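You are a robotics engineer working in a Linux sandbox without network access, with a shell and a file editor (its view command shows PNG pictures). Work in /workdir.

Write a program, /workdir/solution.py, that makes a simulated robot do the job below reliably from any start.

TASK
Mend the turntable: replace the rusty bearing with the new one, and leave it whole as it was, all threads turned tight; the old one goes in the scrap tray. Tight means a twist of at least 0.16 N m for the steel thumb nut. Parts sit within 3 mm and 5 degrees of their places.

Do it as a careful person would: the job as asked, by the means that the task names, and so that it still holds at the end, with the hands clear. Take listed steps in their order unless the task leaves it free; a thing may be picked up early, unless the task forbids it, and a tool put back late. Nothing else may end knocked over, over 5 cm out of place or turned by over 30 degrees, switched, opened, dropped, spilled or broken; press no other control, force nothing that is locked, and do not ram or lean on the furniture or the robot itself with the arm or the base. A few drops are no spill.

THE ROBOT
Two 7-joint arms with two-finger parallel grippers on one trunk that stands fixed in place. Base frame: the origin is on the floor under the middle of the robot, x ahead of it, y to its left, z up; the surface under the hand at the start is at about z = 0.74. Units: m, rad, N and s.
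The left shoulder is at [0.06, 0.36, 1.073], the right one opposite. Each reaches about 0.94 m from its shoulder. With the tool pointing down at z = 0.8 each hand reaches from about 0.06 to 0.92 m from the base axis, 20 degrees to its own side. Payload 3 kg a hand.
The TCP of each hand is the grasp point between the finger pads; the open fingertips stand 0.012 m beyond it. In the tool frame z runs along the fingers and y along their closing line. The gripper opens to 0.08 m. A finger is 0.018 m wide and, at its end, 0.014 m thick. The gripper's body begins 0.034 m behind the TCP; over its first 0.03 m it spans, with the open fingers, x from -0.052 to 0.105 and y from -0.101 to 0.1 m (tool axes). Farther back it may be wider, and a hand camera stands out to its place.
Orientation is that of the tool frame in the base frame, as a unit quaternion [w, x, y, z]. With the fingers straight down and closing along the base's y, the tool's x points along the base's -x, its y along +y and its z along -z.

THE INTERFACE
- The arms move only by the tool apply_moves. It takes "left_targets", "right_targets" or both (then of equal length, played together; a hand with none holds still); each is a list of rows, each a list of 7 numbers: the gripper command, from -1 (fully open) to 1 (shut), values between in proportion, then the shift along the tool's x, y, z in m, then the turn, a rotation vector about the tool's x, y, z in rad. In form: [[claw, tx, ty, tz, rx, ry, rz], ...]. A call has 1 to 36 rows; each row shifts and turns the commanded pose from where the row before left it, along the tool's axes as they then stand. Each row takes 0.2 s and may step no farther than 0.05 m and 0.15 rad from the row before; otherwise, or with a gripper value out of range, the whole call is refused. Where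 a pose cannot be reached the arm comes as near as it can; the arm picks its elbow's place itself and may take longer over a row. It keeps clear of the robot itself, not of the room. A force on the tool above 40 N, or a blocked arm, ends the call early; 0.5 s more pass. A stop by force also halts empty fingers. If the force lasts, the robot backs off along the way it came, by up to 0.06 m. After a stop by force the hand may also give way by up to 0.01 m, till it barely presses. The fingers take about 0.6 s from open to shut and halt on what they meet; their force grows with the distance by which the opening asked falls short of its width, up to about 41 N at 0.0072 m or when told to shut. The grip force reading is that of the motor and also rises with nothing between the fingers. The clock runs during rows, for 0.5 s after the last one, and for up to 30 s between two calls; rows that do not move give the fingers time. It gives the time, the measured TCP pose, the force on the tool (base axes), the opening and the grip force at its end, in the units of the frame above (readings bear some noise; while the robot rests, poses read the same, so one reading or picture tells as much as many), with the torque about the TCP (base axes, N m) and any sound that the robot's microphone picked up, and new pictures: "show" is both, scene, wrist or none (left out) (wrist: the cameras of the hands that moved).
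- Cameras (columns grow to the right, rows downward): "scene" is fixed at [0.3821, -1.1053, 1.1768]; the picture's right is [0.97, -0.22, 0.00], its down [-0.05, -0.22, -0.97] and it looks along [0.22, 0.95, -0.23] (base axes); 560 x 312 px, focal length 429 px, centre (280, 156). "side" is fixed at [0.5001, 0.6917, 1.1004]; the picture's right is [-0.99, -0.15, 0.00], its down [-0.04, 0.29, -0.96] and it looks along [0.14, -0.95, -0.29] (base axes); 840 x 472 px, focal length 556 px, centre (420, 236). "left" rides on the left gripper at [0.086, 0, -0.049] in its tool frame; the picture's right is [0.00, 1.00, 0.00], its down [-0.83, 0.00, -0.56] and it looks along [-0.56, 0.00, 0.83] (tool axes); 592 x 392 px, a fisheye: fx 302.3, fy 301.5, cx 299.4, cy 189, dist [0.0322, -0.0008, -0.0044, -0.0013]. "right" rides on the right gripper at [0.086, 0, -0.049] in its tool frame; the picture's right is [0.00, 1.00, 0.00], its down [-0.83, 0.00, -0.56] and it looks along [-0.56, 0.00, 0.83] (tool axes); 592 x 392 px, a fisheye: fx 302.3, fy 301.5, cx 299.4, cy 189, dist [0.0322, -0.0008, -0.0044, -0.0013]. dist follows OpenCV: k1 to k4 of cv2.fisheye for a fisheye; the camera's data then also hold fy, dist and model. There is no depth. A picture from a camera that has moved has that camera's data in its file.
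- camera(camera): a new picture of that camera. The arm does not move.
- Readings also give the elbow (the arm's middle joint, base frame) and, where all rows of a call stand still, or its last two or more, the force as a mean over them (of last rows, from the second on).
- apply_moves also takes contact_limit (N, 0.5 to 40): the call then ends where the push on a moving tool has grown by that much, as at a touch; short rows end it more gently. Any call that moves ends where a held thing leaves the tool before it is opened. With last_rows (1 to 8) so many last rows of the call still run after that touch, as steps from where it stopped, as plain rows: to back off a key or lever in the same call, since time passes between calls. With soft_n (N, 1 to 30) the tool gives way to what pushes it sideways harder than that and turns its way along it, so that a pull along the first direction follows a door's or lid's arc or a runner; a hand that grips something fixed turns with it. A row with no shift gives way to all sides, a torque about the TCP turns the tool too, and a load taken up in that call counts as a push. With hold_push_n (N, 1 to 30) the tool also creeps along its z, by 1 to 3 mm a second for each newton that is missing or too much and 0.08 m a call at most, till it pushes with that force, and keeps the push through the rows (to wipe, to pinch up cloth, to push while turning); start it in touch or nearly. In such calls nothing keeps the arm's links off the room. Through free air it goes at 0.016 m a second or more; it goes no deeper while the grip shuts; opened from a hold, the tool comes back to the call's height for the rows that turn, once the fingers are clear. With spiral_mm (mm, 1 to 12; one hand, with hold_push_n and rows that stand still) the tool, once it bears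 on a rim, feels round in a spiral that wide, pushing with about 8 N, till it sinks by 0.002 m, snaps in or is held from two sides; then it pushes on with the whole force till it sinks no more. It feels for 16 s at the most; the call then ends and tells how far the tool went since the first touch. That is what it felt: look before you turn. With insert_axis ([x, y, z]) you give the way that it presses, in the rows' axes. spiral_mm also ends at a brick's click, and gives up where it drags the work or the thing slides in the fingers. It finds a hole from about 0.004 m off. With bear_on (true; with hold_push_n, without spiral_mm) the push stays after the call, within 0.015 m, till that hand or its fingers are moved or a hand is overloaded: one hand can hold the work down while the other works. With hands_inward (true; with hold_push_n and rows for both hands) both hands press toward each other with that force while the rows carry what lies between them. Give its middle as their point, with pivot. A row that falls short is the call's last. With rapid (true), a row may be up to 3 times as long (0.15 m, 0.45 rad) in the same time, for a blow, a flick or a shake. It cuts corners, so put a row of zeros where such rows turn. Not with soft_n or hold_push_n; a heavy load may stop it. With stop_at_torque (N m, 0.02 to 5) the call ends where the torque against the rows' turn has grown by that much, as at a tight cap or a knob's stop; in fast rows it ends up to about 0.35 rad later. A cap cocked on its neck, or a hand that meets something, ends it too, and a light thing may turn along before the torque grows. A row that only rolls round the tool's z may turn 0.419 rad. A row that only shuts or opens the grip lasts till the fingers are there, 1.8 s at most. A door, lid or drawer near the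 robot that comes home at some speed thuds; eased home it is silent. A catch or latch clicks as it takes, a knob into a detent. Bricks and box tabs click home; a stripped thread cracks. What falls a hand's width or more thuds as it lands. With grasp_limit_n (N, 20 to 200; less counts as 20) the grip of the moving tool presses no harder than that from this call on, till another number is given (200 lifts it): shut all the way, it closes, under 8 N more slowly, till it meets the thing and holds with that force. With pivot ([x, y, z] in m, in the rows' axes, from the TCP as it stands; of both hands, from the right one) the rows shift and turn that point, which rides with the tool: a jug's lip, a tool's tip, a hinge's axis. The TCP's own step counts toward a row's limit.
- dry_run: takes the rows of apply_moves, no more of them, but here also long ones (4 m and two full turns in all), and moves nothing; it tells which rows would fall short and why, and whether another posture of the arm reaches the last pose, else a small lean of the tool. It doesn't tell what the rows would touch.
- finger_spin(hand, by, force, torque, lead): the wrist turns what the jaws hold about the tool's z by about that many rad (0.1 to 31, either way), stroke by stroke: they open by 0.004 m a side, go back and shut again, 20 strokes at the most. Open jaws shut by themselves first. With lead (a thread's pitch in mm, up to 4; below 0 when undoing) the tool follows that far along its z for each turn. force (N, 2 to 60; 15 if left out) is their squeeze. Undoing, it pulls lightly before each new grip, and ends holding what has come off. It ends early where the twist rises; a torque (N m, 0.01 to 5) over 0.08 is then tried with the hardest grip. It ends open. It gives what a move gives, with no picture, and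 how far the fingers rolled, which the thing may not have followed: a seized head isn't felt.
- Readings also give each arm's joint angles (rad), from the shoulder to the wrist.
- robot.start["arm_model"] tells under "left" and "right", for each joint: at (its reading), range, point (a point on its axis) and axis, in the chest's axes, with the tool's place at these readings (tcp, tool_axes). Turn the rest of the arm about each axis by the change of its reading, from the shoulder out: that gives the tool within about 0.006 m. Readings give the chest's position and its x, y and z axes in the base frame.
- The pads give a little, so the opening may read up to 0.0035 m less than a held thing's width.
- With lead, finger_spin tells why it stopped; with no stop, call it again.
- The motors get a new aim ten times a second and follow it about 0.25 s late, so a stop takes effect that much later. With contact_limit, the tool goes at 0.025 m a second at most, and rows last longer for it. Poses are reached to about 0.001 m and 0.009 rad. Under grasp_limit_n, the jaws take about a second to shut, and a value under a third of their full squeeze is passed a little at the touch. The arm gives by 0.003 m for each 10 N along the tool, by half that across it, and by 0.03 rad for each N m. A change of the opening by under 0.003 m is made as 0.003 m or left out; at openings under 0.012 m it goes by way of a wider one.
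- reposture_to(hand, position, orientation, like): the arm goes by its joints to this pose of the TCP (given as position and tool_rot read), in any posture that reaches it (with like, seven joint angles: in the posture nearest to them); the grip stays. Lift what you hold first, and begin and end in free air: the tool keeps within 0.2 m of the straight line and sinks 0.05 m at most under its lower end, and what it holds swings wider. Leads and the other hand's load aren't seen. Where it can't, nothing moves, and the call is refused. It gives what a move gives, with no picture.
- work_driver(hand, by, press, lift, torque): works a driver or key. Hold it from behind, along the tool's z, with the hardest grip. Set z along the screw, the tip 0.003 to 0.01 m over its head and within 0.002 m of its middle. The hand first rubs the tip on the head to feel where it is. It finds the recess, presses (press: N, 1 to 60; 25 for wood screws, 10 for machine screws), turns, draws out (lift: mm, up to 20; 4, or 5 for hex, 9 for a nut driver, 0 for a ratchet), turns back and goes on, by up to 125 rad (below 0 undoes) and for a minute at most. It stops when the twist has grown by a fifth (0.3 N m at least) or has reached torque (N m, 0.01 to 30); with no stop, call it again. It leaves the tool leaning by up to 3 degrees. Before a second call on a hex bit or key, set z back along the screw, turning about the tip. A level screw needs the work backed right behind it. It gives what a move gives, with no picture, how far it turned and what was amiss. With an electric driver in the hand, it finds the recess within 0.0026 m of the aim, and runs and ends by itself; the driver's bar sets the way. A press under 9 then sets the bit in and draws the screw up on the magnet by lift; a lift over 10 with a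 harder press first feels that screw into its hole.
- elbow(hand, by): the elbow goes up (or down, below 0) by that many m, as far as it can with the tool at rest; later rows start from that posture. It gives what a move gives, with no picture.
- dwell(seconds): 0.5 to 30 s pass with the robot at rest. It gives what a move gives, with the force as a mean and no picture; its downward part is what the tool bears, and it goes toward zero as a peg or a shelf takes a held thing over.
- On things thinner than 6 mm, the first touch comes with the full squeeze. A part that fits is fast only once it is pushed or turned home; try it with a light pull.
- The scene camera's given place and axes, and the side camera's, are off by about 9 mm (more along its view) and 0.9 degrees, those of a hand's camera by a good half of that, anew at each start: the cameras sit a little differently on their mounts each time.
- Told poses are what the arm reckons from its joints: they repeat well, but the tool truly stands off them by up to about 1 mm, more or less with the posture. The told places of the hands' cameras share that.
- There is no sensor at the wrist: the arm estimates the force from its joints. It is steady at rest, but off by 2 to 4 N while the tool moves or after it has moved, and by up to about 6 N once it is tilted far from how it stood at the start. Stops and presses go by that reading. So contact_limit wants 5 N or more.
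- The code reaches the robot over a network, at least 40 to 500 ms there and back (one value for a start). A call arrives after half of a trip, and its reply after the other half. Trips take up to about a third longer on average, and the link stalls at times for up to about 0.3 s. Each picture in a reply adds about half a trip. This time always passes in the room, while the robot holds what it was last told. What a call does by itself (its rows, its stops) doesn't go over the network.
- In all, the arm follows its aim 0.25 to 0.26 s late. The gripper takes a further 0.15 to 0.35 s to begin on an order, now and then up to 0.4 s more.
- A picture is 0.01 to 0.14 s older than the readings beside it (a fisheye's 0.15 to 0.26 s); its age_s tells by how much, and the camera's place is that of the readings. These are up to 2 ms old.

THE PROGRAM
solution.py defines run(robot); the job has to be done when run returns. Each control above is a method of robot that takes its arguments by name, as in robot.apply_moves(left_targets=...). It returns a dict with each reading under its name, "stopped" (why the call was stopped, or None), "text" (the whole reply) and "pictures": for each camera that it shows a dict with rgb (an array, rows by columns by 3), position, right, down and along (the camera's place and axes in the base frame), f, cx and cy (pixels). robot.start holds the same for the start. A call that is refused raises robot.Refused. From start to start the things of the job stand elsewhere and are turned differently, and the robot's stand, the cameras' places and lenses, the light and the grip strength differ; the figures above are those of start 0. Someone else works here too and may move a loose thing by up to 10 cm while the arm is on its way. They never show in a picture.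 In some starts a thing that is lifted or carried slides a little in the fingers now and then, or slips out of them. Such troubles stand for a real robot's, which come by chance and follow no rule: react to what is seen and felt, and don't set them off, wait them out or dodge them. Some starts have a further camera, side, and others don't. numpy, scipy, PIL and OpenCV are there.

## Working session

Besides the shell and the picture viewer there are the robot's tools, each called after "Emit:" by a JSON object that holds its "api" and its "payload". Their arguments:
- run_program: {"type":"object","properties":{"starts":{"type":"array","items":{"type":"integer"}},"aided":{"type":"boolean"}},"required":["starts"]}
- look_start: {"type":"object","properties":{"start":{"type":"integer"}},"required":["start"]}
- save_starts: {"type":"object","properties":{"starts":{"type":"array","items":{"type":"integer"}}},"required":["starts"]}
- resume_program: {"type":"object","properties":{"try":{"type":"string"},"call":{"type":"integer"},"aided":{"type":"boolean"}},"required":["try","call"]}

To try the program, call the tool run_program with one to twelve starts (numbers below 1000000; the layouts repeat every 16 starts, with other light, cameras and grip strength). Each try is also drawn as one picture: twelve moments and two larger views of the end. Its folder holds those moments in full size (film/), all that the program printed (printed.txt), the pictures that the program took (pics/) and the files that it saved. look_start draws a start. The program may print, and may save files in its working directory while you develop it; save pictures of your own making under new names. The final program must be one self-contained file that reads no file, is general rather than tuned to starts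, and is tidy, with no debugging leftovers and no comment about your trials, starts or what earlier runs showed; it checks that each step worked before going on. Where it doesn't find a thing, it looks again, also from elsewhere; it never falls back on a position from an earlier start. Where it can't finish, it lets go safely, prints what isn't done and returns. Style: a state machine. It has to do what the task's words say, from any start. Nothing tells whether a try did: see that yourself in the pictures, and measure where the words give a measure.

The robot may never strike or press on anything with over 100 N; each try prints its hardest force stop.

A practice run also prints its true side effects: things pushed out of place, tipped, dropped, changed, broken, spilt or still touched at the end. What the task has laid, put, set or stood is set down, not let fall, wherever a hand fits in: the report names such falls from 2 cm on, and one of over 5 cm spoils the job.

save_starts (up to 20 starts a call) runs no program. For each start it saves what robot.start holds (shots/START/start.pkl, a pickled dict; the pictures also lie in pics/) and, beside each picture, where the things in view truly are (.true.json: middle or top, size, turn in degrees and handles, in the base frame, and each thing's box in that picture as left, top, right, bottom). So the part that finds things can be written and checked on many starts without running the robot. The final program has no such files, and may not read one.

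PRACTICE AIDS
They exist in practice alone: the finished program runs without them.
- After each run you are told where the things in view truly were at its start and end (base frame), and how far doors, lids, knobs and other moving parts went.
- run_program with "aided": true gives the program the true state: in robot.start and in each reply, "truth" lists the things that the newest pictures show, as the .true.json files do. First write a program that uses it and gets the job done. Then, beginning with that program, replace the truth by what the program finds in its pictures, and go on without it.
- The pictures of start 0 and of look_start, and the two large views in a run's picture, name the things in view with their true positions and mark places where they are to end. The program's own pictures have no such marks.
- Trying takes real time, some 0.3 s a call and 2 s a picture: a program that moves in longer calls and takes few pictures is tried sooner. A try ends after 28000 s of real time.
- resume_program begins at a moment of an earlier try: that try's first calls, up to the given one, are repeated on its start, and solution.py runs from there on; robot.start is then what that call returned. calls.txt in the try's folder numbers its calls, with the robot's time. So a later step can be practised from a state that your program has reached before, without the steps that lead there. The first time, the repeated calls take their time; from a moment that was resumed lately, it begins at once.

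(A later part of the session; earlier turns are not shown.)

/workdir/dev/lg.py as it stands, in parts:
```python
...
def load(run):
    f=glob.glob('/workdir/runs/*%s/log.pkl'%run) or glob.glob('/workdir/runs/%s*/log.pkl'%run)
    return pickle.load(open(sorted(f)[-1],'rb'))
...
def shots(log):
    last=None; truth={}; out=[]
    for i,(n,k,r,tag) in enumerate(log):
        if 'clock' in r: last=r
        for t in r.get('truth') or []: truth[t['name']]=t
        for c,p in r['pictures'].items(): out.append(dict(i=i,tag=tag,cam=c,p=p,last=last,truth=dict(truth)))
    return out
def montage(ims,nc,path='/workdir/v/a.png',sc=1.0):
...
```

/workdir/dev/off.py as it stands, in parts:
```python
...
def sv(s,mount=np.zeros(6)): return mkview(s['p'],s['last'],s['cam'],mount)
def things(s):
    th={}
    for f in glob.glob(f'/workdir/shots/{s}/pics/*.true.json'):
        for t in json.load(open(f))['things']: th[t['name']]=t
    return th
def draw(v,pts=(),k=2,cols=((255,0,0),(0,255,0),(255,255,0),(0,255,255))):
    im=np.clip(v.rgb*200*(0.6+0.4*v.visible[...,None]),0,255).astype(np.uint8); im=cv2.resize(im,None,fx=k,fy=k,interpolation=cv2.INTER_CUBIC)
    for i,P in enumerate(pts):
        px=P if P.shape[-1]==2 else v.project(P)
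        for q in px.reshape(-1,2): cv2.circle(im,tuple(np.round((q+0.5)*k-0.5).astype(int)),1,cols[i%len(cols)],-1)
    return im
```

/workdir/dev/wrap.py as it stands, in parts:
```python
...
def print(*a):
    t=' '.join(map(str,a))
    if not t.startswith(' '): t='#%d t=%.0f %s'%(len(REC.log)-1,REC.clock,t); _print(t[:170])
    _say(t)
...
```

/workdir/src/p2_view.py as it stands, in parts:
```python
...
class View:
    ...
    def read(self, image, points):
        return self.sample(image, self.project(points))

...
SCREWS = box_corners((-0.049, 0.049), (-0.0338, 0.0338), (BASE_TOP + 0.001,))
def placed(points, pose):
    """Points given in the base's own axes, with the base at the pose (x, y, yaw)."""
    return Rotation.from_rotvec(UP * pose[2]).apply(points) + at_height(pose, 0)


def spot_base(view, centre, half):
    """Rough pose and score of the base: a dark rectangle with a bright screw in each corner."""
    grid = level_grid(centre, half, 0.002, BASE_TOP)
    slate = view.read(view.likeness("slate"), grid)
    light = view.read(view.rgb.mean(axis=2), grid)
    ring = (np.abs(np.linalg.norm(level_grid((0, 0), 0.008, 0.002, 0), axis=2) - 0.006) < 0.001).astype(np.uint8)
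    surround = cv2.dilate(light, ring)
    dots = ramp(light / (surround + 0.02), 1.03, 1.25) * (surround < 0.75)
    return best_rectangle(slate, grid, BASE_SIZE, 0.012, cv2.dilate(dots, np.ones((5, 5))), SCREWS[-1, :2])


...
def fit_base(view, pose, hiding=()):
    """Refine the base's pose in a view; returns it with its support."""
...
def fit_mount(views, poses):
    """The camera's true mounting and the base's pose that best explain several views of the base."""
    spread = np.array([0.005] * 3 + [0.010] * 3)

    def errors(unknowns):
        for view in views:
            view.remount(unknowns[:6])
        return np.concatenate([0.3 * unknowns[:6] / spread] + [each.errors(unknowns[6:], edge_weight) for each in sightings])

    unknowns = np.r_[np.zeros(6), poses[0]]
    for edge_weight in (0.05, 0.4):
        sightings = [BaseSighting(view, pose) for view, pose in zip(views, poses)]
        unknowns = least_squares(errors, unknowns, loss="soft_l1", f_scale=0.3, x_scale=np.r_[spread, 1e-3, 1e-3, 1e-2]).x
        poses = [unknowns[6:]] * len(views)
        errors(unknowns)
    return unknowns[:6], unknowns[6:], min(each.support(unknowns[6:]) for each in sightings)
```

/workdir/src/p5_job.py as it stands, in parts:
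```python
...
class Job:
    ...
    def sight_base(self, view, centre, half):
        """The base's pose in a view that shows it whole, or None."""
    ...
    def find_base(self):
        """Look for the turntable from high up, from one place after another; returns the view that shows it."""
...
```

```bash
cd /workdir; cat src/p5_job.py; cat dev/wrap.py; cat dev/off.py; cat build.sh
```

```text
# ---------------------------------------------------------------------------------------------- the job

WHOLE = [NEW] + UPPER_PARTS
NUT_FREE_RISE = THREAD_PITCH * THREAD_TURNS
STROKE_ANGLES = (-0.25, 5.0)
TIGHT = 0.16
ROOM = 0.012                        # clearance round the hand that is as good as any more


def jaws_for(part):
    return min(0.08, part.diameter + 0.018)


class Job:
    """The state machine. Each state is a method that returns the next one."""

    def __init__(self, robot):
        self.robot = robot
        self.hands = [Hand(robot, "left"), Hand(robot, "right")]
        self.hand = self.fitter = self.hands[0]     # the hand at work, and the one that works on the spindle
        self.base = self.floor = None
        self.overviews = []
        self.trays = {}
        self.stack = [RUSTY] + UPPER_PARTS
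        self.loose = {}
        self.held = None
        self.nut_engaged, self.nut_tight = True, False
        self.setbacks = Counter()

    def run(self):
        state = self.survey
        while state:
            try:
                state = state()
            except Slipped:
                print(f"The {self.held.name} slipped out of the fingers.")
                state = self.give_up
            except (Setback, self.robot.Refused) as trouble:
                print(f"Setback in '{state.__name__}': {trouble}")
                self.setbacks[state.__name__] += 1
                state = self.regroup if self.setbacks[state.__name__] < 3 and state != self.give_up else self.give_up if state != self.give_up else None

    # ---- what is known of the table

    def blocks(self, without=None):
        """All known things as obstacles."""
        blocks = [Block(self.base, BASE_SIZE, 0, BASE_TOP + 0.002, False), Block(self.base, np.zeros(2), 0.009, SPINDLE_TOP + 0.008, False)]
        blocks += [Block(self.base, np.zeros(2), part.diameter / 2, part.seat + part.height, False) for part in self.stack]
        blocks += [Block(tray, np.full(2, TRAY_WIDTH - 0.003), 0, TRAY_RIM, True) for tray in self.trays.values()]
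        return blocks + [Block(at_height(pose.centre, 0), np.zeros(2), part.diameter / 2, pose.centre[2] + part.height / 2, False)
                         for part, pose in self.loose.items() if part is not without]

    def approach(self, hand, point, opening, part, angles=ALL_ANGLES):
        """The heading with which a hand has room at a point, and how much; (None, -1) out of reach."""
        body, blocks = hand_points(opening), self.blocks(part)
        best = (None, -1)
        for yaw in hand.work_yaws(point, angles=angles):
            room = min(ROOM, self.floor.clearance(point + body @ tool_axes(yaw, LEAN).T, blocks))
            if room > best[1] + 0.0015 or room == ROOM:
                best = (yaw, room)
            if room == ROOM:
                break
        return best

    def free_spot(self, part, hands):
        """The bare place on the mat, nearest to the turntable, where each of the hands has room for a part."""
        places = level_grid(self.base, 0.30, 0.01, TABLE + GRIP_HEIGHT).reshape(-1, 3)
        room = np.min([block_distance(block, places) for block in self.blocks()] + [self.floor.at(self.floor.on_mat, places)], axis=0)
        places = places[room > part.diameter / 2 + 0.028]
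        for place in sorted(places, key=lambda place: gap(place, self.base) + 0.2 * gap(place, self.hand.shoulder)):
            if all(hand.work_yaws(place, 0.03) and self.approach(hand, place, jaws_for(part), part, WORK_ANGLES)[1] == ROOM for hand in hands):
                return place
        raise Setback(f"there is no room for the {part.name}")

    def in_scrap(self, part):
        tray = Block(self.trays["red"], np.full(2, TRAY_WIDTH), 0, TRAY_RIM, True)
        return part in self.loose and block_distance(tray, self.loose[part].centre) < -part.diameter / 2

    def ground_at(self, point):
        inside = any(block_distance(Block(tray, np.full(2, TRAY_WIDTH), 0, 0, True), point) < -0.01 for tray in self.trays.values())
        return TRAY_FLOOR if inside else TABLE

    # ---- looking

    def use(self, hand):
        """Put this hand to work, with the other one out of its way and its camera calibrated."""
        for other in self.hands:
            if other is not hand:
                other.withdraw()
        self.hand = hand
        if self.base is not None and not hand.calibrated:
            self.calibrate()

    def sight_base(self, view, centre, half):
        """The base's pose in a view that shows it whole, or None."""
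        pose, score = spot_base(view, centre, half)
        pose, support = fit_base(view, pose)
        if score < 0.9 or support < 2.5:
            return None
        if self.base is not None:
            pose[2] = self.base[2] + (pose[2] - self.base[2] + np.pi / 2) % np.pi - np.pi / 2
        return pose

    def find_base(self):
        """Look for the turntable from high up, from one place after another; returns the view that shows it."""
        places = [(0.64, 0.04), (0.55, 0.20), (0.55, -0.15), (0.74, 0.10), (0.45, 0.0)]
        for place in ([] if self.base is None else [self.base]) + places:
            view = self.hand.look_down_on(place, LOOKOUT)
            pose = self.sight_base(view, place, 0.36)
            if pose is not None:
                self.base = pose
                return view
        raise Setback("the turntable is not to be seen")

    def calibrate(self):
        """Find how the camera truly sits on the hand, from views of the base in several postures."""
        hand = self.hand
        hand.set_opening(0.08)
        views = [self.find_base(), hand.look_down_on(self.base, HOVER + 0.04)]
        for angle, z in ((1.0, 0.06), (2.7, 0.10), (4.4, 0.06)):
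            hand.travel(at_height(self.base, HOVER + z), hand.yaw_at(self.base, angle), 0.0, rest=2)
            views.append(hand.look())
        found = [(view, self.sight_base(view, self.base, 0.03)) for view in views]
        found = [(view, pose) for view, pose in found if pose is not None]
        if len(found) < 4:
            raise Setback("the base is not clear in enough views")
        mount, base, support = fit_mount(*zip(*found))
        if support < 2.5:
            raise Setback("the views of the base disagree")
        hand.mount, hand.calibrated, self.base = mount, True, base
        self.overviews += [view for view, _ in found]
        hand.move(hand.point, hand.yaw_at(self.base, 1.05))

    def track_base(self, view, hiding=()):
        """Update the base's pose from a close view; returns whether it is still about where it was."""
        pose, support = fit_base(view, self.base, hiding)
        if support >= 2:
            self.base = pose
        return support >= 2

    def hover(self, z=HOVER):
        """Bring the leaning tool over the spindle, wherever that now is; returns the view from there."""
        hand = self.hand
        for _ in range(4):
            aim = at_height(self.base, z)
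            yaws = hand.work_yaws(at_height(self.base, RUSTY.seat + GRIP_HEIGHT))
            if not yaws:
                raise Setback("the turntable is out of reach")
            hand.travel(aim, yaws[0], rest=2)
            view = hand.look()
            hiding = [cylinder(hand.point - UP * 0.01, self.held.diameter + 0.004, 0.02)] if self.held else []
            if not self.track_base(view, hiding):
                self.find_base()
            elif gap(self.base, aim) < 0.003:
                return view
        raise Setback("the turntable does not stay in view")

    def sits(self, view, part, rise=0.0):
        """Whether a view shows the part on the spindle, at its seat or by rise above it."""
        top = part.seat + rise + part.height
        spindle = cylinder(at_height(self.base, (top + SPINDLE_TOP) / 2), 0.009, SPINDLE_TOP - top)
        centre = at_height(self.base, top - part.height / 2)
        pose, score = fit_part(view, part, Pose(centre, UP), 0.003, [spindle] if part.bore else [])
        print("     sits", part.name, ((pose.centre - centre) * 1e3).round(1), round(score, 2))
        return score > 0.35 and gap(pose.centre, centre) < 0.003 and pose.centre[2] - centre[2] < 0.005

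    def sight_part(self, view, part, near, half):
        """Note where a loose part lies in a view; returns whether it is there."""
        others = [pose.centre for other, pose in self.loose.items() if other is not part] + [self.base]
        for pose, score in find_part(view, part, near, half, self.ground_at(near)):
            if score > 0.45 and all(gap(pose.centre, other) > 0.015 for other in others):
                self.loose[part] = pose
                return True
        return False

    def sight_trays(self, view):
        """Note the trays that a view shows; returns their colours."""
        seen = {colour: find_tray(view, colour, self.trays.get(colour, self.base), 0.12 if colour in self.trays else 0.34) for colour in ("red", "green")}
        self.trays.update({colour: pose for colour, pose in seen.items() if pose is not None})
        return [colour for colour, pose in seen.items() if pose is not None]

    # ---- handling

    def close_on(self, part, z):
        """Come down round a part and grip it."""
        hand = self.hand
        if not hand.feel_to(z, 8) and hand.point[2] > z + 0.002 and not hand.feel_to(z, 6):
            raise Setback(f"the fingers met something on the way down to the {part.name}")
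        hand.grip(0, grasp_limit_n=FULL_GRIP)
        if not hand.holds(part.diameter):
            hand.grip(jaws_for(part))
            raise Setback(f"the fingers did not close on the {part.name}")

    def check_hold(self):
        if not self.hand.holds(self.held.diameter):
            raise Slipped()

    def set_down(self, point, opening):
        """Lower the held part on to the ground under the TCP, let go, and see that it lies there."""
        hand, part = self.hand, self.held
        hand.lift_to(point[2] + 0.014)
        hand.lift_to(point[2] - 0.004, step=0.003, contact_limit=6)
        if hand.point[2] > point[2] + 0.002:
            hand.lift_to(point[2] - 0.004, step=0.003, contact_limit=6)
        print("     down", part.name, round((hand.point[2] - point[2]) * 1e3, 1))
        hand.grip(opening)
        self.held = None
        self.loose[part] = Pose(point + UP * (part.height / 2 - GRIP_HEIGHT), UP)
        hand.lift_to(point[2] + 0.05, rest=2)
        if not self.sight_part(hand.look(), part, point, 0.015):
            raise Setback(f"the {part.name} is not where it was set down")

    def grip_nut_upright(self, z, angle):
        """Bring the upright tool round the nut; two opposite views give the axis free of the camera's errors."""
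        hand = self.hand
        self.hover(HOVER + 0.004)
        hand.set_opening(NUT.diameter + 0.013)
        hand.move(at_height(self.base, hand.point[2]), hand.yaw_at(self.base, 1.05), 0.0, rest=2)
        seen = []
        for turn in (0, np.pi):
            hand.move(hand.point, hand.yaw + hand.side * turn, rest=2)
            if not self.track_base(hand.look()):
                raise Setback("the base is not where it was")
            seen.append(self.base)
        print("     axis", ((seen[0] - seen[1]) * 1e3).round(1), ((np.mean(seen, axis=0)[:2] - hand.point[:2]) * 1e3).round(1))
        hand.move(at_height(np.mean(seen, axis=0), hand.point[2]), hand.yaw_at(self.base, angle))
        if not hand.feel_to(z, 8) and not hand.feel_to(z, 6):
            raise Setback("the fingers met something on the way down to the nut")

    def turn_nut(self, turns, z):
        """Turn the nut anticlockwise (clockwise below 0) in long strokes of the wrist, following its thread."""
        hand = self.hand
        start, end = STROKE_ANGLES[::1 if turns * hand.side > 0 else -1]
        self.grip_nut_upright(z, start)
        count = int(np.ceil(abs(turns * 2 * np.pi / (end - start))))
        yaw = hand.yaw
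        for stroke in range(count):
            hand.move(hand.point, yaw)
            hand.grip(0, grasp_limit_n=FULL_GRIP if stroke == 0 and turns > 0 else 25)
            if not hand.holds(NUT.diameter):
                raise Setback("the fingers did not close on the nut")
            rise = np.clip(THREAD_PITCH * turns * (stroke + 1) / count, -NUT_FREE_RISE, NUT_FREE_RISE)
            hand.move(at_height(hand.point, z + rise), yaw + 2 * np.pi * turns / count)
            hand.grip(NUT.diameter + 0.013)
        hand.move(hand.point, hand.yaw_at(self.base, 2.4))

    def leave_nut(self):
        self.hand.lift_to(HOVER + 0.004)
        self.hand.move(self.hand.point, self.hand.yaw_at(self.base, 1.05))

    # ---- states

    def survey(self):
        """Find the turntable, the trays, the new bearing and the bare parts of the table."""
        self.use(self.hand)
        self.find_base()
        self.fitter = min(self.hands, key=lambda hand: gap(hand.shoulder, self.base))
        self.use(self.fitter)
        for shift in ((-0.06, 0.13), (-0.06, -0.13)):
            self.overviews.append(self.hand.look_down_on(self.base[:2] + shift, LOOKOUT))
            self.sight_trays(self.overviews[-1])
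        if len(self.trays) < 2:
            raise Setback("a tray is not to be seen")
        self.floor = Floor(self.overviews, self.base, self.blocks())
        self.loose[NEW] = Pose(at_height(self.trays["green"], TRAY_FLOOR + NEW.height / 2), UP)
        return self.decide

    def decide(self):
        """Choose the next step from what is held, what is on the spindle and what lies about."""
        stripped = self.stack == WHOLE[:len(self.stack)]
        if self.held is RUSTY and self.hand.work_yaws(at_height(self.trays["red"], TRAY_FLOOR + GRIP_HEIGHT)):
            return self.scrap
        if self.held:
            due = stripped and self.held is WHOLE[len(self.stack)] and self.hand is self.fitter
            return self.fit if due else self.park
        if not stripped:
            return self.unscrew if self.stack[-1] is NUT and self.nut_engaged else self.take_off
        if NUT in self.stack and not self.nut_tight:
            return self.tighten
        return self.inspect if self.stack == WHOLE and self.in_scrap(RUSTY) else self.fetch

    def unscrew(self):
        """Run the nut up to the end of its thread, where it rests loose."""
        self.use(self.fitter)
        self.turn_nut(THREAD_TURNS + 0.7, NUT.seat + NUT.height)
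        self.leave_nut()
        self.nut_engaged = False
        return self.decide

    def take_off(self):
        """Lift the top part off the spindle."""
        self.use(self.fitter)
        hand, part = self.hand, self.stack[-1]
        rise = NUT_FREE_RISE if part is NUT else 0.0
        hand.set_opening(jaws_for(part))
        if not self.sits(self.hover(HOVER + 0.004), part, rise):
            raise Setback(f"the {part.name} is not on top of the stack")
        hand.move(at_height(self.base, HOVER))
        self.close_on(part, part.seat + rise + GRIP_HEIGHT)
        self.held = self.stack.pop()
        if not hand.feel_to(HOVER, 15) and not hand.feel_to(HOVER, 15):
            raise Setback(f"the {part.name} does not come off")
        self.check_hold()
        return self.decide

    def park(self):
        """Set the held part down on a bare place of the mat, within reach of the hand that takes it next."""
        hand, part = self.hand, self.held
        taker = min(self.hands, key=lambda each: gap(each.shoulder, self.trays["red"])) if part is RUSTY else self.fitter
        spot = self.free_spot(part, [hand, taker])
        hand.travel(at_height(spot, HOVER), self.approach(hand, spot, jaws_for(part), part)[0], rest=0)
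        self.set_down(spot, jaws_for(part))
        return self.decide

    def scrap(self):
        """Set the rusty bearing down in the middle of the scrap tray."""
        hand, opening = self.hand, RUSTY.diameter + 0.008
        for _ in range(4):
            spot = at_height(self.trays["red"], TRAY_FLOOR + GRIP_HEIGHT)
            yaw, room = self.approach(hand, spot, opening, RUSTY)
            print("     room scrap", round(room * 1e3, 1), yaw and round(hand.side * (yaw - hand.yaw_at(spot, 0)), 2))
            if yaw is None:
                return self.park
            hand.travel(at_height(spot, HOVER) - 0.05 * heading(yaw), yaw, rest=2)
            if "red" not in self.sight_trays(hand.look()) and "red" not in self.sight_trays(hand.look_down_on(spot, LOOKOUT)):
                raise Setback("the scrap tray is not to be seen")
            if gap(self.trays["red"], spot) < 0.008:
                spot = at_height(self.trays["red"], spot[2])
                hand.travel(at_height(spot, HOVER), yaw, rest=0)
                self.set_down(spot, opening)
                return self.decide
        raise Setback("the scrap tray does not stay in its place")

    def fetch(self):
        """Pick up the loose part that is due next, looking at it from high and from low on the way."""
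        part = WHOLE[len(self.stack)] if self.in_scrap(RUSTY) else RUSTY
        wanted = min(self.hands, key=lambda each: gap(each.shoulder, self.trays["red"])) if part is RUSTY else self.fitter
        for _ in range(5):
            point = self.loose[part].centre + UP * (GRIP_HEIGHT - part.height / 2)
            able = [hand for hand in [wanted] + self.hands if hand.work_yaws(point)]
            if not able:
                raise Setback(f"the {part.name} is out of reach")
            self.use(able[0])
            hand = self.hand
            opening = jaws_for(part) if self.ground_at(point) == TABLE else part.diameter + 0.012
            yaw, room = self.approach(hand, point, opening, part)
            print("     room", part.name, round(room * 1e3, 1), round(hand.side * (yaw - hand.yaw_at(point, 0)), 2))
            hand.set_opening(opening)
            hand.travel(at_height(point, HOVER), yaw, rest=2)
            view = hand.look()
            if part is NEW:
                self.sight_trays(view)
            if not self.sight_part(view, part, point, 0.015) and not self.sight_part(view, part, point, 0.13):
                raise Setback(f"the {part.name} is not to be seen")
            if gap(self.loose[part].centre, point) > 0.005:
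                continue
            hand.move(at_height(self.loose[part].centre, point[2] + 0.035), rest=2)
            if not self.sight_part(hand.look(), part, point, 0.008):
                continue
            hand.move(at_height(self.loose[part].centre, point[2] + 0.02))
            self.close_on(part, point[2])
            self.held = part
            del self.loose[part]
            hand.lift_to(HOVER)
            self.check_hold()
            return self.decide
        raise Setback(f"the {part.name} does not stay in its place")

    def fit(self):
        """Thread the held part on to the spindle, down to its seat."""
        hand, part = self.hand, self.held
        rise = NUT_FREE_RISE if part is NUT else 0.0
        view = self.hover()
        self.check_hold()
        expected = hand.reading("position") + UP * (part.height / 2 - GRIP_HEIGHT)
        found = find_part(view, part, expected, 0.008, expected[2] - part.height / 2, 0.002)
        if not found or found[0][1] < 0.35:
            raise Setback(f"the {part.name} is not clear in the fingers")
        print("     held", part.name, ((found[0][0].centre - expected) @ tool_axes(hand.yaw, 0) * 1e3).round(1), round(found[0][1], 2))
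        hand.move(hand.point + at_height(self.base, 0) - at_height(found[0][0].centre, 0) - UP * 0.003)
        home = part.seat + rise + GRIP_HEIGHT
        for attempt in range(6):
            before = hand.point[2]
            hand.feel_to(home - 0.003, 7)
            print("     on", round((hand.point[2] - home) * 1e3, 1))
            if hand.point[2] < home + 0.002:
                break
            if part is CAP or hand.point[2] > before - 0.001:
                hand.wiggle_in(15 if part is CAP else 8)
                print("     wiggled", round((hand.point[2] - home) * 1e3, 1))
                if hand.point[2] < home + 0.002:
                    break
        else:
            raise Setback(f"the {part.name} does not go down to its seat")
        hand.grip(jaws_for(part))
        self.stack.append(part)
        self.held = None
        if not self.sits(self.hover(HOVER + 0.004), part, rise):
            raise Setback(f"the {part.name} does not sit on the stack")
        return self.decide

    def tighten(self):
        """Run the nut down, tighten it, and measure the twist that it takes."""
        self.use(self.fitter)
        hand = self.hand
        self.nut_engaged = True
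        self.turn_nut(0.5 - THREAD_TURNS, NUT.seat + NUT.height + NUT_FREE_RISE)
        for _ in range(4):
            hand.reply = self.robot.finger_spin(hand=hand.name, by=2 * np.pi, force=20, lead=THREAD_PITCH * 1000, torque=0.3)
            hand.resync()
            hand.set_opening(NUT.diameter + 0.013)
            hand.move(at_height(hand.point, NUT.seat + NUT.height), hand.yaw_at(self.base, 2.4), 0.0)
            hand.grip(0, grasp_limit_n=25)
            t0 = hand.reading("ft_torque")[2]
            hand.move(hand.point, hand.yaw - 0.2, rest=2)
            loaded = hand.reading("ft_torque")[2]
            hand.grip(NUT.diameter + 0.013)
            print("     twist", t0, loaded, hand.reading("ft_torque")[2])
            self.nut_tight = abs(loaded - hand.reading("ft_torque")[2]) > 1.25 * TIGHT
            if self.nut_tight:
                break
        self.leave_nut()
        if not self.nut_tight or not self.sits(self.hover(HOVER + 0.004), NUT):
            raise Setback("the nut has not come down tight")
        return self.decide

    def inspect(self):
        """See that the rusty bearing lies in the scrap tray, and take the hands away."""
        view = self.hand.look_down_on(self.trays["red"], HOVER + 0.05)
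        self.sight_trays(view)
        if not self.sight_part(view, RUSTY, self.trays["red"], 0.04) or not self.in_scrap(RUSTY):
            raise Setback("the rusty bearing is not in the scrap tray")
        self.hand.withdraw()
        print("The turntable is mended.")

    def regroup(self):
        """After a setback: back off upward and take a fresh look."""
        if self.floor is None:
            return self.survey
        self.hand.lift_to(max(self.hand.point[2], HOVER))
        self.sight_trays(self.find_base())
        return self.decide

    def give_up(self):
        """Let go safely and tell what is left to do."""
        print("Not done.")
        self.hand.grip(0.08)
        self.hand.look_down_on(self.hand.point, HOVER + 0.05)
        self.hand.look_down_on(self.hand.point, LOOKOUT)


def run(robot):
    Job(robot).run()


# ---- practice recorder (not part of the final program)
import pickle as _pk, traceback as _tb, sys as _sys
class _Rec:
    def __init__(s, robot):
        s._r=robot; s.start=robot.start; s.Refused=robot.Refused; s.log=[]; s.truth={}; s.tag=''; s.clock=0; s.job=None; s.lines=[]
        s._note('start',{},robot.start)
    def _note(s,name,k,r):
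        for t in r.get('truth') or []: s.truth[t['name']]=t
        e={a:b for a,b in r.items() if a!='pictures'}
        e['pictures']={c:{**{a:b for a,b in p.items() if a!='rgb'},'png':cv2.imencode('.png',p['rgb'][:,:,::-1])[1]} for c,p in (r.get('pictures') or {}).items()}
        f=_sys._getframe(2); names=[]
        while f is not None and f.f_code.co_name!='run': names.append(f.f_code.co_name); f=f.f_back
        tag='/'.join(n for n in names[::-1] if n not in('look','send','<lambda>'))
        j=s.job
        if j is not None:
            e['job']=dict(held=j.held and j.held.name,stack=[p.name for p in j.stack],base=j.base,trays=dict(j.trays),loose={p.name:tuple(v) for p,v in j.loose.items()},mount={h.name:h.mount for h in j.hands})
        s.log.append((name,k,e,tag)); s.clock=r.get('clock',s.clock)
        ex=[x[:150] for x in r.get('text','').split('\n') if ('heard' in x or 'left the tool' in x or 'out of reach' in x or '40 N' in x or 'slid' in x or 'blocked' in x or 'spiral' in x)]
        if ex: _say('       #%d t=%.0f %s %s'%(len(s.log)-1,s.clock,tag,ex))
    def __getattr__(s,name):
        f=getattr(s._r,name)
        def call(**k):
            r=f(**k); s._note(name,k,r); return r
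        return call
_print=print
def _say(*a):
    REC.lines.append(' '.join(map(str,a)))
def print(*a):
    t=' '.join(map(str,a))
    if not t.startswith(' '): t='#%d t=%.0f %s'%(len(REC.log)-1,REC.clock,t); _print(t[:170])
    _say(t)
def run(robot):
    global REC
    REC=_Rec(robot)
    try:
        REC.job=Job(REC)
        if 'PREPARE' in globals(): PREPARE(REC.job)
        REC.job.run()
    except Exception: print(_tb.format_exc()[-160:]); _say(_tb.format_exc())
    finally:
        _pk.dump(REC.log,open('log.pkl','wb')); open('notes.txt','w').write('\n'.join(REC.lines)+'\n')
import sys; sys.path.insert(0,'/workdir/dev')
from lg import *
import json,os,time
exec(''.join(open(f).read() for f in sorted(glob.glob('/workdir/src/p*.py'))))
np.set_printoptions(precision=2,suppress=True,linewidth=200)
def mkview(p,last,cam,mount=np.zeros(6)):
    w,x,y,z=last[cam+'_tool_rot']
    return View(pic(p) if 'png' in p else p,np.array(last[cam+'_position']),Rotation.from_quat([x,y,z,w]).as_matrix(),last[cam+'_opening'],mount)
def sv(s,mount=np.zeros(6)): return mkview(s['p'],s['last'],s['cam'],mount)
def things(s):
    th={}
    for f in glob.glob(f'/workdir/shots/{s}/pics/*.true.json'):
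        for t in json.load(open(f))['things']: th[t['name']]=t
    return th
def draw(v,pts=(),k=2,cols=((255,0,0),(0,255,0),(255,255,0),(0,255,255))):
    im=np.clip(v.rgb*200*(0.6+0.4*v.visible[...,None]),0,255).astype(np.uint8); im=cv2.resize(im,None,fx=k,fy=k,interpolation=cv2.INTER_CUBIC)
    for i,P in enumerate(pts):
        px=P if P.shape[-1]==2 else v.project(P)
        for q in px.reshape(-1,2): cv2.circle(im,tuple(np.round((q+0.5)*k-0.5).astype(int)),1,cols[i%len(cols)],-1)
    return im
#!/bin/bash
cd /workdir; cat src/p*.py > solution.py
if [ "$1" != final ]; then cat dev/wrap.py "$@" >> solution.py; fi
python3 -c "import ast;ast.parse(open('/workdir/solution.py').read())"
```

```bash
cd /workdir; cat dev/lg.py; cat > /tmp/t1.py <<'E'
exec(open('/workdir/dev/off.py').read())
ims=[]
for r in ('014_start9','014_start14','014_start0','014_start11'):
    log=load(r); S=shots(log)
    print(r,len(S))
    for s in S[:7]:
        v=sv(s)
        base=log[s['i']][2]['job']['base']
        if base is None: continue
        pose,score=spot_base(v,base,0.03)
        p2,sup=fit_base(v,pose)
        print(s['i'],s['tag'],s['cam'],base*1e3,pose*1e3,round(score,2),p2*1e3,round(sup,2))
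        if r in('014_start9','014_start14'): ims.append(draw(v,[placed(SCREWS,p2)],k=1))
montage(ims,4)
E
python3 /tmp/t1.py
```

```text
import sys,pickle,cv2,numpy as np,glob
def load(run):
    f=glob.glob('/workdir/runs/*%s/log.pkl'%run) or glob.glob('/workdir/runs/%s*/log.pkl'%run)
    return pickle.load(open(sorted(f)[-1],'rb'))
def pic(p):
    q={k:(np.array(v) if isinstance(v,list) else v) for k,v in p.items() if k!='png'}
    q['rgb']=cv2.imdecode(p['png'],1)[:,:,::-1].copy(); return q
def shots(log):
    last=None; truth={}; out=[]
    for i,(n,k,r,tag) in enumerate(log):
        if 'clock' in r: last=r
        for t in r.get('truth') or []: truth[t['name']]=t
        for c,p in r['pictures'].items(): out.append(dict(i=i,tag=tag,cam=c,p=p,last=last,truth=dict(truth)))
    return out
def montage(ims,nc,path='/workdir/v/a.png',sc=1.0):
    h=max(i.shape[0] for i in ims); w=max(i.shape[1] for i in ims); o=[]
    for i in ims:
        if i.ndim==2: i=np.dstack([i]*3)
        z=np.zeros((h,w,3),np.uint8); z[:i.shape[0],:i.shape[1]]=i; o.append(z)
    while len(o)%nc: o.append(0*o[0])
    m=np.vstack([np.hstack(o[i:i+nc]) for i in range(0,len(o),nc)])
    if sc!=1: m=cv2.resize(m,None,fx=sc,fy=sc,interpolation=cv2.INTER_AREA if sc<1 else cv2.INTER_CUBIC)
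    cv2.imwrite(path,m[:,:,::-1])
def label(im,t):
    im=np.ascontiguousarray(im); cv2.putText(im,t,(6,18),0,0.55,(0,0,0),3); cv2.putText(im,t,(6,18),0,0.55,(255,255,0),1); return im
if __name__=='__main__':
    S=shots(load(sys.argv[1])); sc=float(sys.argv[2]); nc=int(sys.argv[3]); ims=[]
    for t in sys.argv[4:]:
        for s in S:
            if (t.isdigit() and s['i']==int(t)) or (not t.isdigit() and s['tag'].startswith(t)): ims.append(label(pic(s['p'])['rgb'],'%d %s'%(s['i'],s['tag'])))
    montage(ims,nc,sc=sc)
014_start9 22Traceback (most recent call last):
  File "/tmp/t1.py", line 7, in <module>
    v=sv(s)
  File "<string>", line 9, in sv
  File "<string>", line 7, in mkview
KeyError: 'scene_tool_rot'
```

```bash
cd /workdir; sed -i 's/for s in S\[:7\]:/for s in [s for s in S if s["i"]>0][:7]:/' /tmp/t1.py; python3 /tmp/t1.py
```

```text
014_start9 22
10 survey/use/calibrate/find_base/look_down_on right [ 537.42  -39.07 1568.64] [ 507.42   -9.07 1047.2 ] 0.32 [ 506.88   -9.58 1093.87] 0.06
12 survey/use/calibrate/look_down_on right [ 547.71  -42.04 1587.08] [ 537.71  -12.04 1570.8 ] 0.21 [ 538.51   -9.65 1591.76] 0.06
14 survey/use/calibrate right [ 547.71  -42.04 1587.08] [ 577.71  -70.04 1134.46] 0.37 [ 579.33  -69.88 1164.97] 0.19
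16 survey/use/calibrate right [ 547.71  -42.04 1587.08] [517.71 -44.04   0.  ] 0.45 [516.51 -45.03  49.03] 0.31
18 survey/use/calibrate right [ 547.71  -42.04 1587.08] [ 531.71  -26.04 2967.06] 0.31 [ 530.82  -26.07 3021.63] 0.31
22 survey/use/calibrate/find_base/look_down_on right [ 547.71  -42.04 1587.08] [ 541.71  -42.04 1570.8 ] 0.17 [ 547.85  -41.93 1586.12] 6.75
014_start14 22
10 survey/use/calibrate/find_base/look_down_on right [ 790.1   -16.25 1824.92] [760.1   13.75 610.87] 0.14 [759.92  13.11 594.42] 0.19
12 survey/use/calibrate/look_down_on right [ 787.02  -18.85 1831.69] [ 775.02   11.15 1570.8 ] 0.15 [ 775.41   14.11 1609.96] 0.31
14 survey/use/calibrate right [ 787.02  -18.85 1831.69] [ 817.02  -48.85 1047.2 ] 0.28 [ 821.58  -49.64 1057.01] 1.25
16 survey/use/calibrate right [ 787.02  -18.85 1831.69] [ 761.02  -34.85 2792.53] 0.33 [ 763.2   -35.07 2818.27] 0.31
18 survey/use/calibrate right [ 787.02  -18.85 1831.69] [ 757.02   11.15 1047.2 ] 0.3 [ 757.98   13.77 1089.6 ] 1.12
22 survey/use/calibrate/find_base/look_down_on right [ 787.02  -18.85 1831.69] [ 781.02  -18.85 1570.8 ] 0.12 [ 783.03  -18.13 1712.01] 1.94
014_start0 22
10 survey/use/calibrate/find_base/look_down_on right [717.9   -0.23 606.17] [747.9   29.77 523.6 ] 0.33 [748.26  26.72 542.25] 0.25
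12 survey/use/calibrate/look_down_on right [719.75  -9.95 590.86] [ 691.75  -11.95 2007.13] 0.11 [ 691.73   -9.7  2121.5 ] 0.38
14 survey/use/calibrate right [719.75  -9.95 590.86] [ 747.75  -39.95 1047.2 ] 0.32 [ 751.16  -37.57 1049.35] 1.38
16 survey/use/calibrate right [719.75  -9.95 590.86] [ 691.75  -37.95 2530.73] 0.37 [ 692.74  -36.25 2527.61] 0.25
18 survey/use/calibrate right [719.75  -9.95 590.86] [ 689.75   20.05 1570.8 ] 0.28 [ 689.75   21.44 1554.3 ] 0.19
22 survey/use/calibrate/find_base/look_down_on right [719.75  -9.95 590.86] [ 715.75   -9.95 1570.8 ] 0.13 [ 716.97   -9.67 1565.83] 0.31
014_start11 22
7 survey/use/calibrate/find_base/look_down_on left [ 759.92   84.65 2096.97] [729.92 114.65 959.93] 0.17 [ 728.18  111.95 1038.08] 0.06
9 survey/use/calibrate/look_down_on left [ 761.04   85.59 2105.83] [731.04  55.59 959.93] 0.13 [732.65  57.92 965.34] 0.12
11 survey/use/calibrate left [ 761.04   85.59 2105.83] [ 777.04  109.59 1832.6 ] 0.32 [ 776.56  110.9  1807.75] 0.0
13 survey/use/calibrate left [ 761.04   85.59 2105.83] [ 743.04   95.59 3054.33] 0.34 [ 740.53   93.99 3167.33] 0.31
15 survey/use/calibrate left [ 761.04   85.59 2105.83] [731.04  57.59 523.6 ] 0.28 [730.13  54.08 529.34] 0.62
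19 survey/use/calibrate/find_base/look_down_on left [ 761.04   85.59 2105.83] [ 755.04   85.59 1570.8 ] 0.15 [ 756.75   84.64 1603.53] 0.56
```

```bash
cd /workdir; sed -i 's/    grid = level_grid(centre, half, 0.002, BASE_TOP)/    grid = level_grid(centre, half + 0.1, 0.002, BASE_TOP)/' src/p2_view.py; sed -i 's/pose = self.sight_base(view, place, 0.36)/pose = self.sight_base(view, place, 0.26)/' src/p5_job.py; python3 /tmp/t1.py; ./build.sh
```

```text
014_start9 22
10 survey/use/calibrate/find_base/look_down_on right [ 537.42  -39.07 1568.64] [ 547.42  -43.07 1570.8 ] 1.48 [ 547.71  -42.04 1587.08] 6.25
12 survey/use/calibrate/look_down_on right [ 547.71  -42.04 1587.08] [ 547.71  -46.04 1570.8 ] 1.51 [ 547.41  -45.65 1583.27] 3.81
14 survey/use/calibrate right [ 547.71  -42.04 1587.08] [ 545.71  -44.04 1570.8 ] 1.34 [ 546.3   -39.71 1579.06] 2.25
16 survey/use/calibrate right [ 547.71  -42.04 1587.08] [ 541.71  -46.04 1570.8 ] 1.25 [ 545.92  -43.44 1562.89] 1.69
18 survey/use/calibrate right [ 547.71  -42.04 1587.08] [ 539.71  -42.04 1570.8 ] 1.25 [ 538.72  -45.11 1573.57] 2.31
22 survey/use/calibrate/find_base/look_down_on right [ 547.71  -42.04 1587.08] [ 545.71  -44.04 1570.8 ] 1.53 [ 547.88  -41.92 1586.21] 6.81
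014_start14 22
10 survey/use/calibrate/find_base/look_down_on right [ 790.1   -16.25 1824.92] [ 784.1   -16.25 1832.6 ] 1.57 [ 787.02  -18.85 1831.69] 7.69
12 survey/use/calibrate/look_down_on right [ 787.02  -18.85 1831.69] [ 783.02  -16.85 1832.6 ] 1.5 [ 786.92  -18.18 1833.16] 7.5
14 survey/use/calibrate right [ 787.02  -18.85 1831.69] [ 791.02  -20.85 1832.6 ] 1.33 [ 788.32  -19.2  1831.32] 4.12
16 survey/use/calibrate right [ 787.02  -18.85 1831.69] [ 783.02  -18.85 1832.6 ] 1.23 [ 787.03  -16.53 1831.03] 5.5
18 survey/use/calibrate right [ 787.02  -18.85 1831.69] [ 787.02  -12.85 1832.6 ] 1.27 [ 790.6   -14.94 1834.83] 4.06
22 survey/use/calibrate/find_base/look_down_on right [ 787.02  -18.85 1831.69] [ 785.02  -16.85 1832.6 ] 1.55 [ 787.29  -18.91 1831.72] 8.0
014_start0 22
10 survey/use/calibrate/find_base/look_down_on right [717.9   -0.23 606.17] [717.9   -8.23 610.87] 1.6 [719.75  -9.95 590.86] 7.88
12 survey/use/calibrate/look_down_on right [719.75  -9.95 590.86] [717.75  -5.95 610.87] 1.57 [719.16  -8.64 589.65] 7.88
14 survey/use/calibrate right [719.75  -9.95 590.86] [721.75  -9.95 610.87] 1.3 [718.87  -9.29 588.19] 4.69
16 survey/use/calibrate right [719.75  -9.95 590.86] [711.75  -5.95 610.87] 1.33 [712.21  -3.89 598.81] 5.5
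18 survey/use/calibrate right [719.75  -9.95 590.86] [717.75   4.05 610.87] 1.28 [720.42   1.88 592.63] 5.12
22 survey/use/calibrate/find_base/look_down_on right [719.75  -9.95 590.86] [717.75  -7.95 610.87] 1.58 [719.55  -9.58 590.9 ] 7.94
014_start11 22
7 survey/use/calibrate/find_base/look_down_on left [ 759.92   84.65 2096.97] [ 759.92   86.65 2094.4 ] 1.64 [ 761.04   85.59 2105.83] 7.38
9 survey/use/calibrate/look_down_on left [ 761.04   85.59 2105.83] [ 761.04   83.59 2094.4 ] 1.59 [ 760.91   84.29 2098.12] 4.81
11 survey/use/calibrate left [ 761.04   85.59 2105.83] [ 761.04   83.59 2094.4 ] 1.54 [ 759.71   80.35 2107.02] 3.06
13 survey/use/calibrate left [ 761.04   85.59 2105.83] [ 757.04   87.59 2094.4 ] 1.32 [ 758.69   87.15 2106.84] 2.62
15 survey/use/calibrate left [ 761.04   85.59 2105.83] [ 753.04   83.59 2094.4 ] 1.38 [ 754.36   85.67 2102.96] 2.25
19 survey/use/calibrate/find_base/look_down_on left [ 761.04   85.59 2105.83] [ 761.04   85.59 2094.4 ] 1.64 [ 761.28   85.36 2104.04] 7.31
```

```bash
cd /workdir; python3 - <<'E'
import re
s=open('src/p2_view.py').read()
s=s.replace("    for edge_weight in (0.05, 0.4):\n        sightings","    for edge_weight in (0.05, 0.2, 0.4):\n        sightings")
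open('src/p2_view.py','w').write(s)
E
cat > /tmp/t1.py <<'E'
exec(open('/workdir/dev/off.py').read())
ims=[]
for r in ('014_start9','014_start14','014_start0','014_start11'):
    log=load(r); S=[s for s in shots(log) if s['i']>0 and 'calibrate' in s['tag']]
    truth=S[0]['truth']['turntable base']
    for k in range(0,len(S)-4,6):
      V=[];P=[]
      for s in S[k:k+5]:
        v=sv(s)
        base=log[s['i']][2]['job']['base']
        pose,score=spot_base(v,base,0.03)
        p2,sup=fit_base(v,pose)
        p2[2]=base[2]+(p2[2]-base[2]+np.pi/2)%np.pi-np.pi/2
        V.append(v);P.append(p2)
      t=time.time(); m,b,sup=fit_mount(V,P)
      print(r,[s['i'] for s in S[k:k+5]],m*1e3,(b[:2]-np.array(truth.get('middle',truth.get('top'))[:2]))*1e3,sup,round(time.time()-t,2))
      if r in('014_start9',) and k==0: ims+=[draw(v,[placed(SCREWS,b)],k=1) for v in V]
montage(ims,3)
print(truth)
E
python3 /tmp/t1.py
```

```text
Traceback (most recent call last):
  File "/tmp/t1.py", line 16, in <module>
    print(r,[s['i'] for s in S[k:k+5]],m*1e3,(b[:2]-np.array(truth.get('middle',truth.get('top'))[:2]))*1e3,sup,round(time.time()-t,2))
                                                             ~~~~~~~~~~~~~~~~~~~~~~~~~~~~~~~~~~~~^^^^
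TypeError: 'NoneType' object is not subscriptable
```

```bash
cd /workdir; python3 - <<'E'
exec(open('/workdir/dev/off.py').read())
log=load('014_start9'); S=shots(log)
for k,v in S[-1]['truth'].items(): print(v)
print(things(9)['turntable base'])
E
```

```text
{'name': 'turntable base', 'centre': [0.543, -0.043, 0.802], 'size': [0.12, 0.09, 0.124], 'yaw': -90.0, 'tilt': 0, 'foot_top_z': [0.74, 0.863]}
{'name': 'new bearing', 'centre': [0.521, 0.151, 0.75], 'size': [0.032, 0.032, 0.012], 'yaw': -103.0, 'tilt': 0, 'foot_top_z': [0.744, 0.756]}
{'name': 'black index disc', 'centre': [0.543, -0.043, 0.791], 'size': [0.048, 0.048, 0.014], 'yaw': -90.0, 'tilt': 0, 'foot_top_z': [0.784, 0.798]}
{'name': 'brass sleeve', 'centre': [0.543, -0.043, 0.807], 'size': [0.022, 0.022, 0.018], 'yaw': -90.0, 'tilt': 0, 'foot_top_z': [0.798, 0.816]}
{'name': 'white platter', 'centre': [0.543, -0.043, 0.822], 'size': [0.058, 0.058, 0.012], 'yaw': -90.0, 'tilt': 0, 'foot_top_z': [0.816, 0.828]}
{'name': 'blue collar', 'centre': [0.543, -0.043, 0.833], 'size': [0.028, 0.028, 0.011], 'yaw': -90.0, 'tilt': 0, 'foot_top_z': [0.828, 0.839]}
{'name': 'steel thumb nut', 'centre': [0.543, -0.043, 0.847], 'size': [0.029, 0.029, 0.014], 'yaw': -90.0, 'tilt': 0, 'foot_top_z': [0.84, 0.854]}
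{'name': 'red dust cap', 'centre': [0.543, -0.043, 0.863], 'size': [0.016, 0.016, 0.016], 'yaw': -90.0, 'tilt': 0, 'foot_top_z': [0.855, 0.871]}
{'name': 'rusty bearing', 'centre': [0.543, -0.043, 0.778], 'size': [0.032, 0.032, 0.012], 'yaw': -90.0, 'tilt': 0, 'foot_top_z': [0.772, 0.784]}
{'name': 'turn scrap', 'top': [0.532, -0.167, 0.744], 'size': [0.089, 0.089], 'yaw': -91.0}
{'name': 'spares tray', 'centre': [0.521, 0.151, 0.748], 'size': [0.095, 0.095, 0.016], 'yaw': -103.0, 'tilt': 0, 'foot_top_z': [0.74, 0.756]}
{'name': 'trophy', 'centre': [0.615, -0.34, 0.766], 'size': [0.032, 0.032, 0.052], 'yaw': -90.0, 'tilt': 0, 'foot_top_z': [0.74, 0.792]}
{'name': 'medal', 'centre': [0.685, -0.34, 0.749], 'size': [0.042, 0.042, 0.018], 'yaw': -86.0, 'tilt': 0, 'foot_top_z': [0.74, 0.758]}
{'name': 'cube care case', 'centre': [0.48, 0.35, 0.752], 'size': [0.19, 0.27, 0.024], 'yaw': -90.0, 'tilt': 0, 'foot_top_z': [0.74, 0.764]}
{'name': 'scrap tray', 'centre': [0.532, -0.167, 0.748], 'size': [0.095, 0.095, 0.016], 'yaw': -91.0, 'tilt': 0, 'foot_top_z': [0.74, 0.756]}
{'name': 'gift box', 'centre': [0.665, -0.45, 0.76], 'size': [0.11, 0.13, 0.04], 'yaw': -90.0, 'tilt': 0, 'foot_top_z': [0.74, 0.78]}
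{'name': 'orange cloth', 'centre': [0.711, 0.286, 0.755], 'corners': [[0.679, 0.386, 0.741], [0.751, 0.17, 0.755], [0.788, 0.224, 0.741], [0.72, 0.374, 0.743]], 'top_z': 0.795, 'own_corners': [[0.679, 0.386, 0.741], [0.713, 0.311, 0.741], [0.788, 0.224, 0.741], [0.758, 0.324, 0.742]], 'lies_open': 0.27}
{'name': 'folded teal t-shirt', 'centre': [0.465, -0.411, 0.75], 'size': [0.189, 0.229, 0.021], 'yaw': -91.0, 'tilt': 0, 'foot_top_z': [0.738, 0.762]}
{'name': 'yellow tension key', 'centre': [0.455, 0.5, 0.763], 'size': [0.018, 0.018, 0.046], 'yaw': -90.0, 'tilt': 0, 'foot_top_z': [0.74, 0.786]}
{'name': 'red oil dropper', 'centre': [0.403, 0.5, 0.771], 'size': [0.025, 0.025, 0.063], 'yaw': -90.0, 'tilt': 0, 'foot_top_z': [0.74, 0.803]}
{'name': 'blue dropper cap', 'centre': [0.352, 0.5, 0.751], 'size': [0.016, 0.016, 0.022], 'yaw': -90.0, 'tilt': 0, 'foot_top_z': [0.74, 0.762]}
{'name': 'green tin lid', 'centre': [0.513, 0.5, 0.745], 'size': [0.038, 0.038, 0.01], 'yaw': -90.0, 'tilt': 0, 'foot_top_z': [0.74, 0.75]}
{'name': 'turntable base', 'centre': [0.543, -0.043, 0.802], 'size': [0.12, 0.09, 0.124], 'yaw': -90.0, 'tilt': 0, 'foot_top_z': [0.74, 0.863], 'box': [59, 79, 170, 163]}
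```

```bash
cd /workdir; sed -i "s/truth.get('middle',truth.get('top'))/truth['centre']/; s/^print(truth)//" /tmp/t1.py; python3 /tmp/t1.py
```

```text
014_start9 [10, 12, 14, 16, 18] [ -2.73   7.25 -10.3   10.62  15.96   4.09] [-0.26  0.21] 4.625 0.16
014_start9 [24, 26, 28, 30, 34] [ -3.2    7.38 -10.43  11.31  17.52   5.86] [-0.27  0.25] 4.5625 0.16
014_start14 [10, 12, 14, 16, 18] [-1.82 -0.69  3.47 -1.43 -1.27  1.5 ] [ 1.   -0.13] 4.0 0.15
014_start14 [24, 26, 28, 30, 34] [-2.34 -1.73  3.51 -5.52  0.48  2.03] [ 0.9  -0.14] 4.0 0.16
014_start0 [10, 12, 14, 16, 18] [-2.89  1.34 -1.97 -6.57 -5.56 -4.16] [-0.24 -0.51] 5.3125 0.16
014_start0 [24, 26, 28, 30, 34] [-3.43  2.19 -1.69 -3.53 -3.88 -3.55] [-0.14 -0.56] 5.0625 0.15
014_start11 [7, 9, 11, 13, 15] [-5.15  1.34 -7.38 -3.76 10.76  0.07] [-0.47  0.52] 5.0625 0.15
014_start11 [21, 23, 25, 27, 31] [-4.65  1.33 -7.28 -3.35  9.11 -2.62] [-0.42  0.39] 5.125 0.16
```

View /workdir/v/a.png

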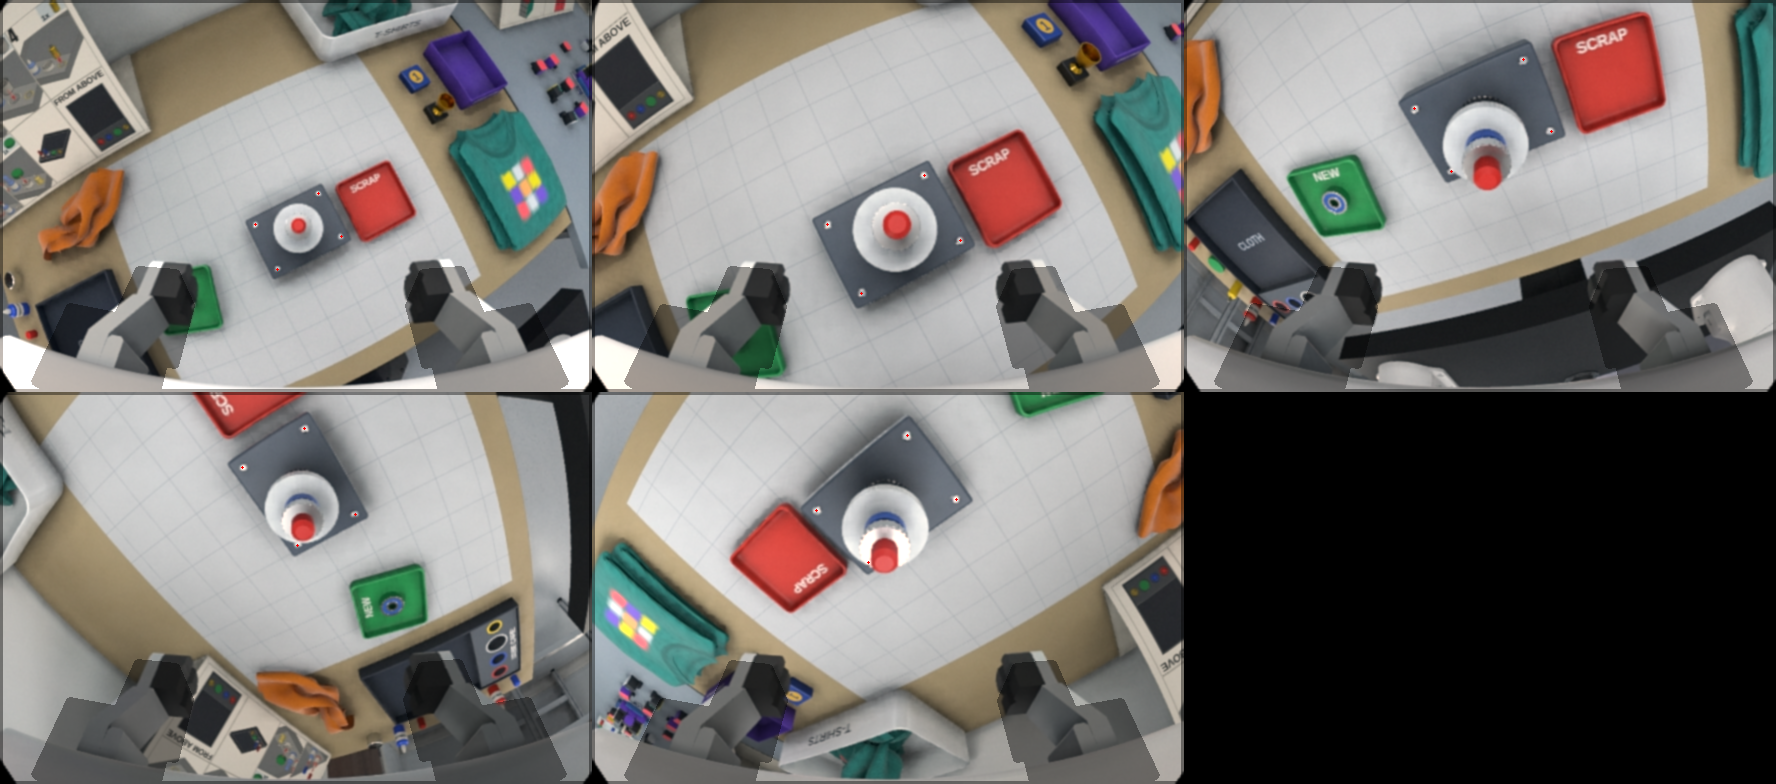

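```bash
cd /workdir; python3 - <<'E'
s=open('src/p5_job.py').read()
old=s[s.index("    def sight_base(self"):s.index("    def find_base(self")]
new='''    def sight_base(self, view, centre, half, least_support):
        """The base's pose in a view that shows it whole, or None."""
        pose, score = spot_base(view, centre, half)
        pose, support = fit_base(view, pose)
        if score < 0.9 or support < least_support:
            return None
        if self.base is not None:
            pose[2] = self.base[2] + (pose[2] - self.base[2] + np.pi / 2) % np.pi - np.pi / 2
        return pose

'''
s=s.replace(old,new).replace("self.sight_base(view, place, 0.26)","self.sight_base(view, place, 0.26, 2.5)").replace("self.sight_base(view, self.base, 0.03)","self.sight_base(view, self.base, 0.03, 0)")
open('src/p5_job.py','w').write(s)
E
./build.sh
```

```text
(no output)
```

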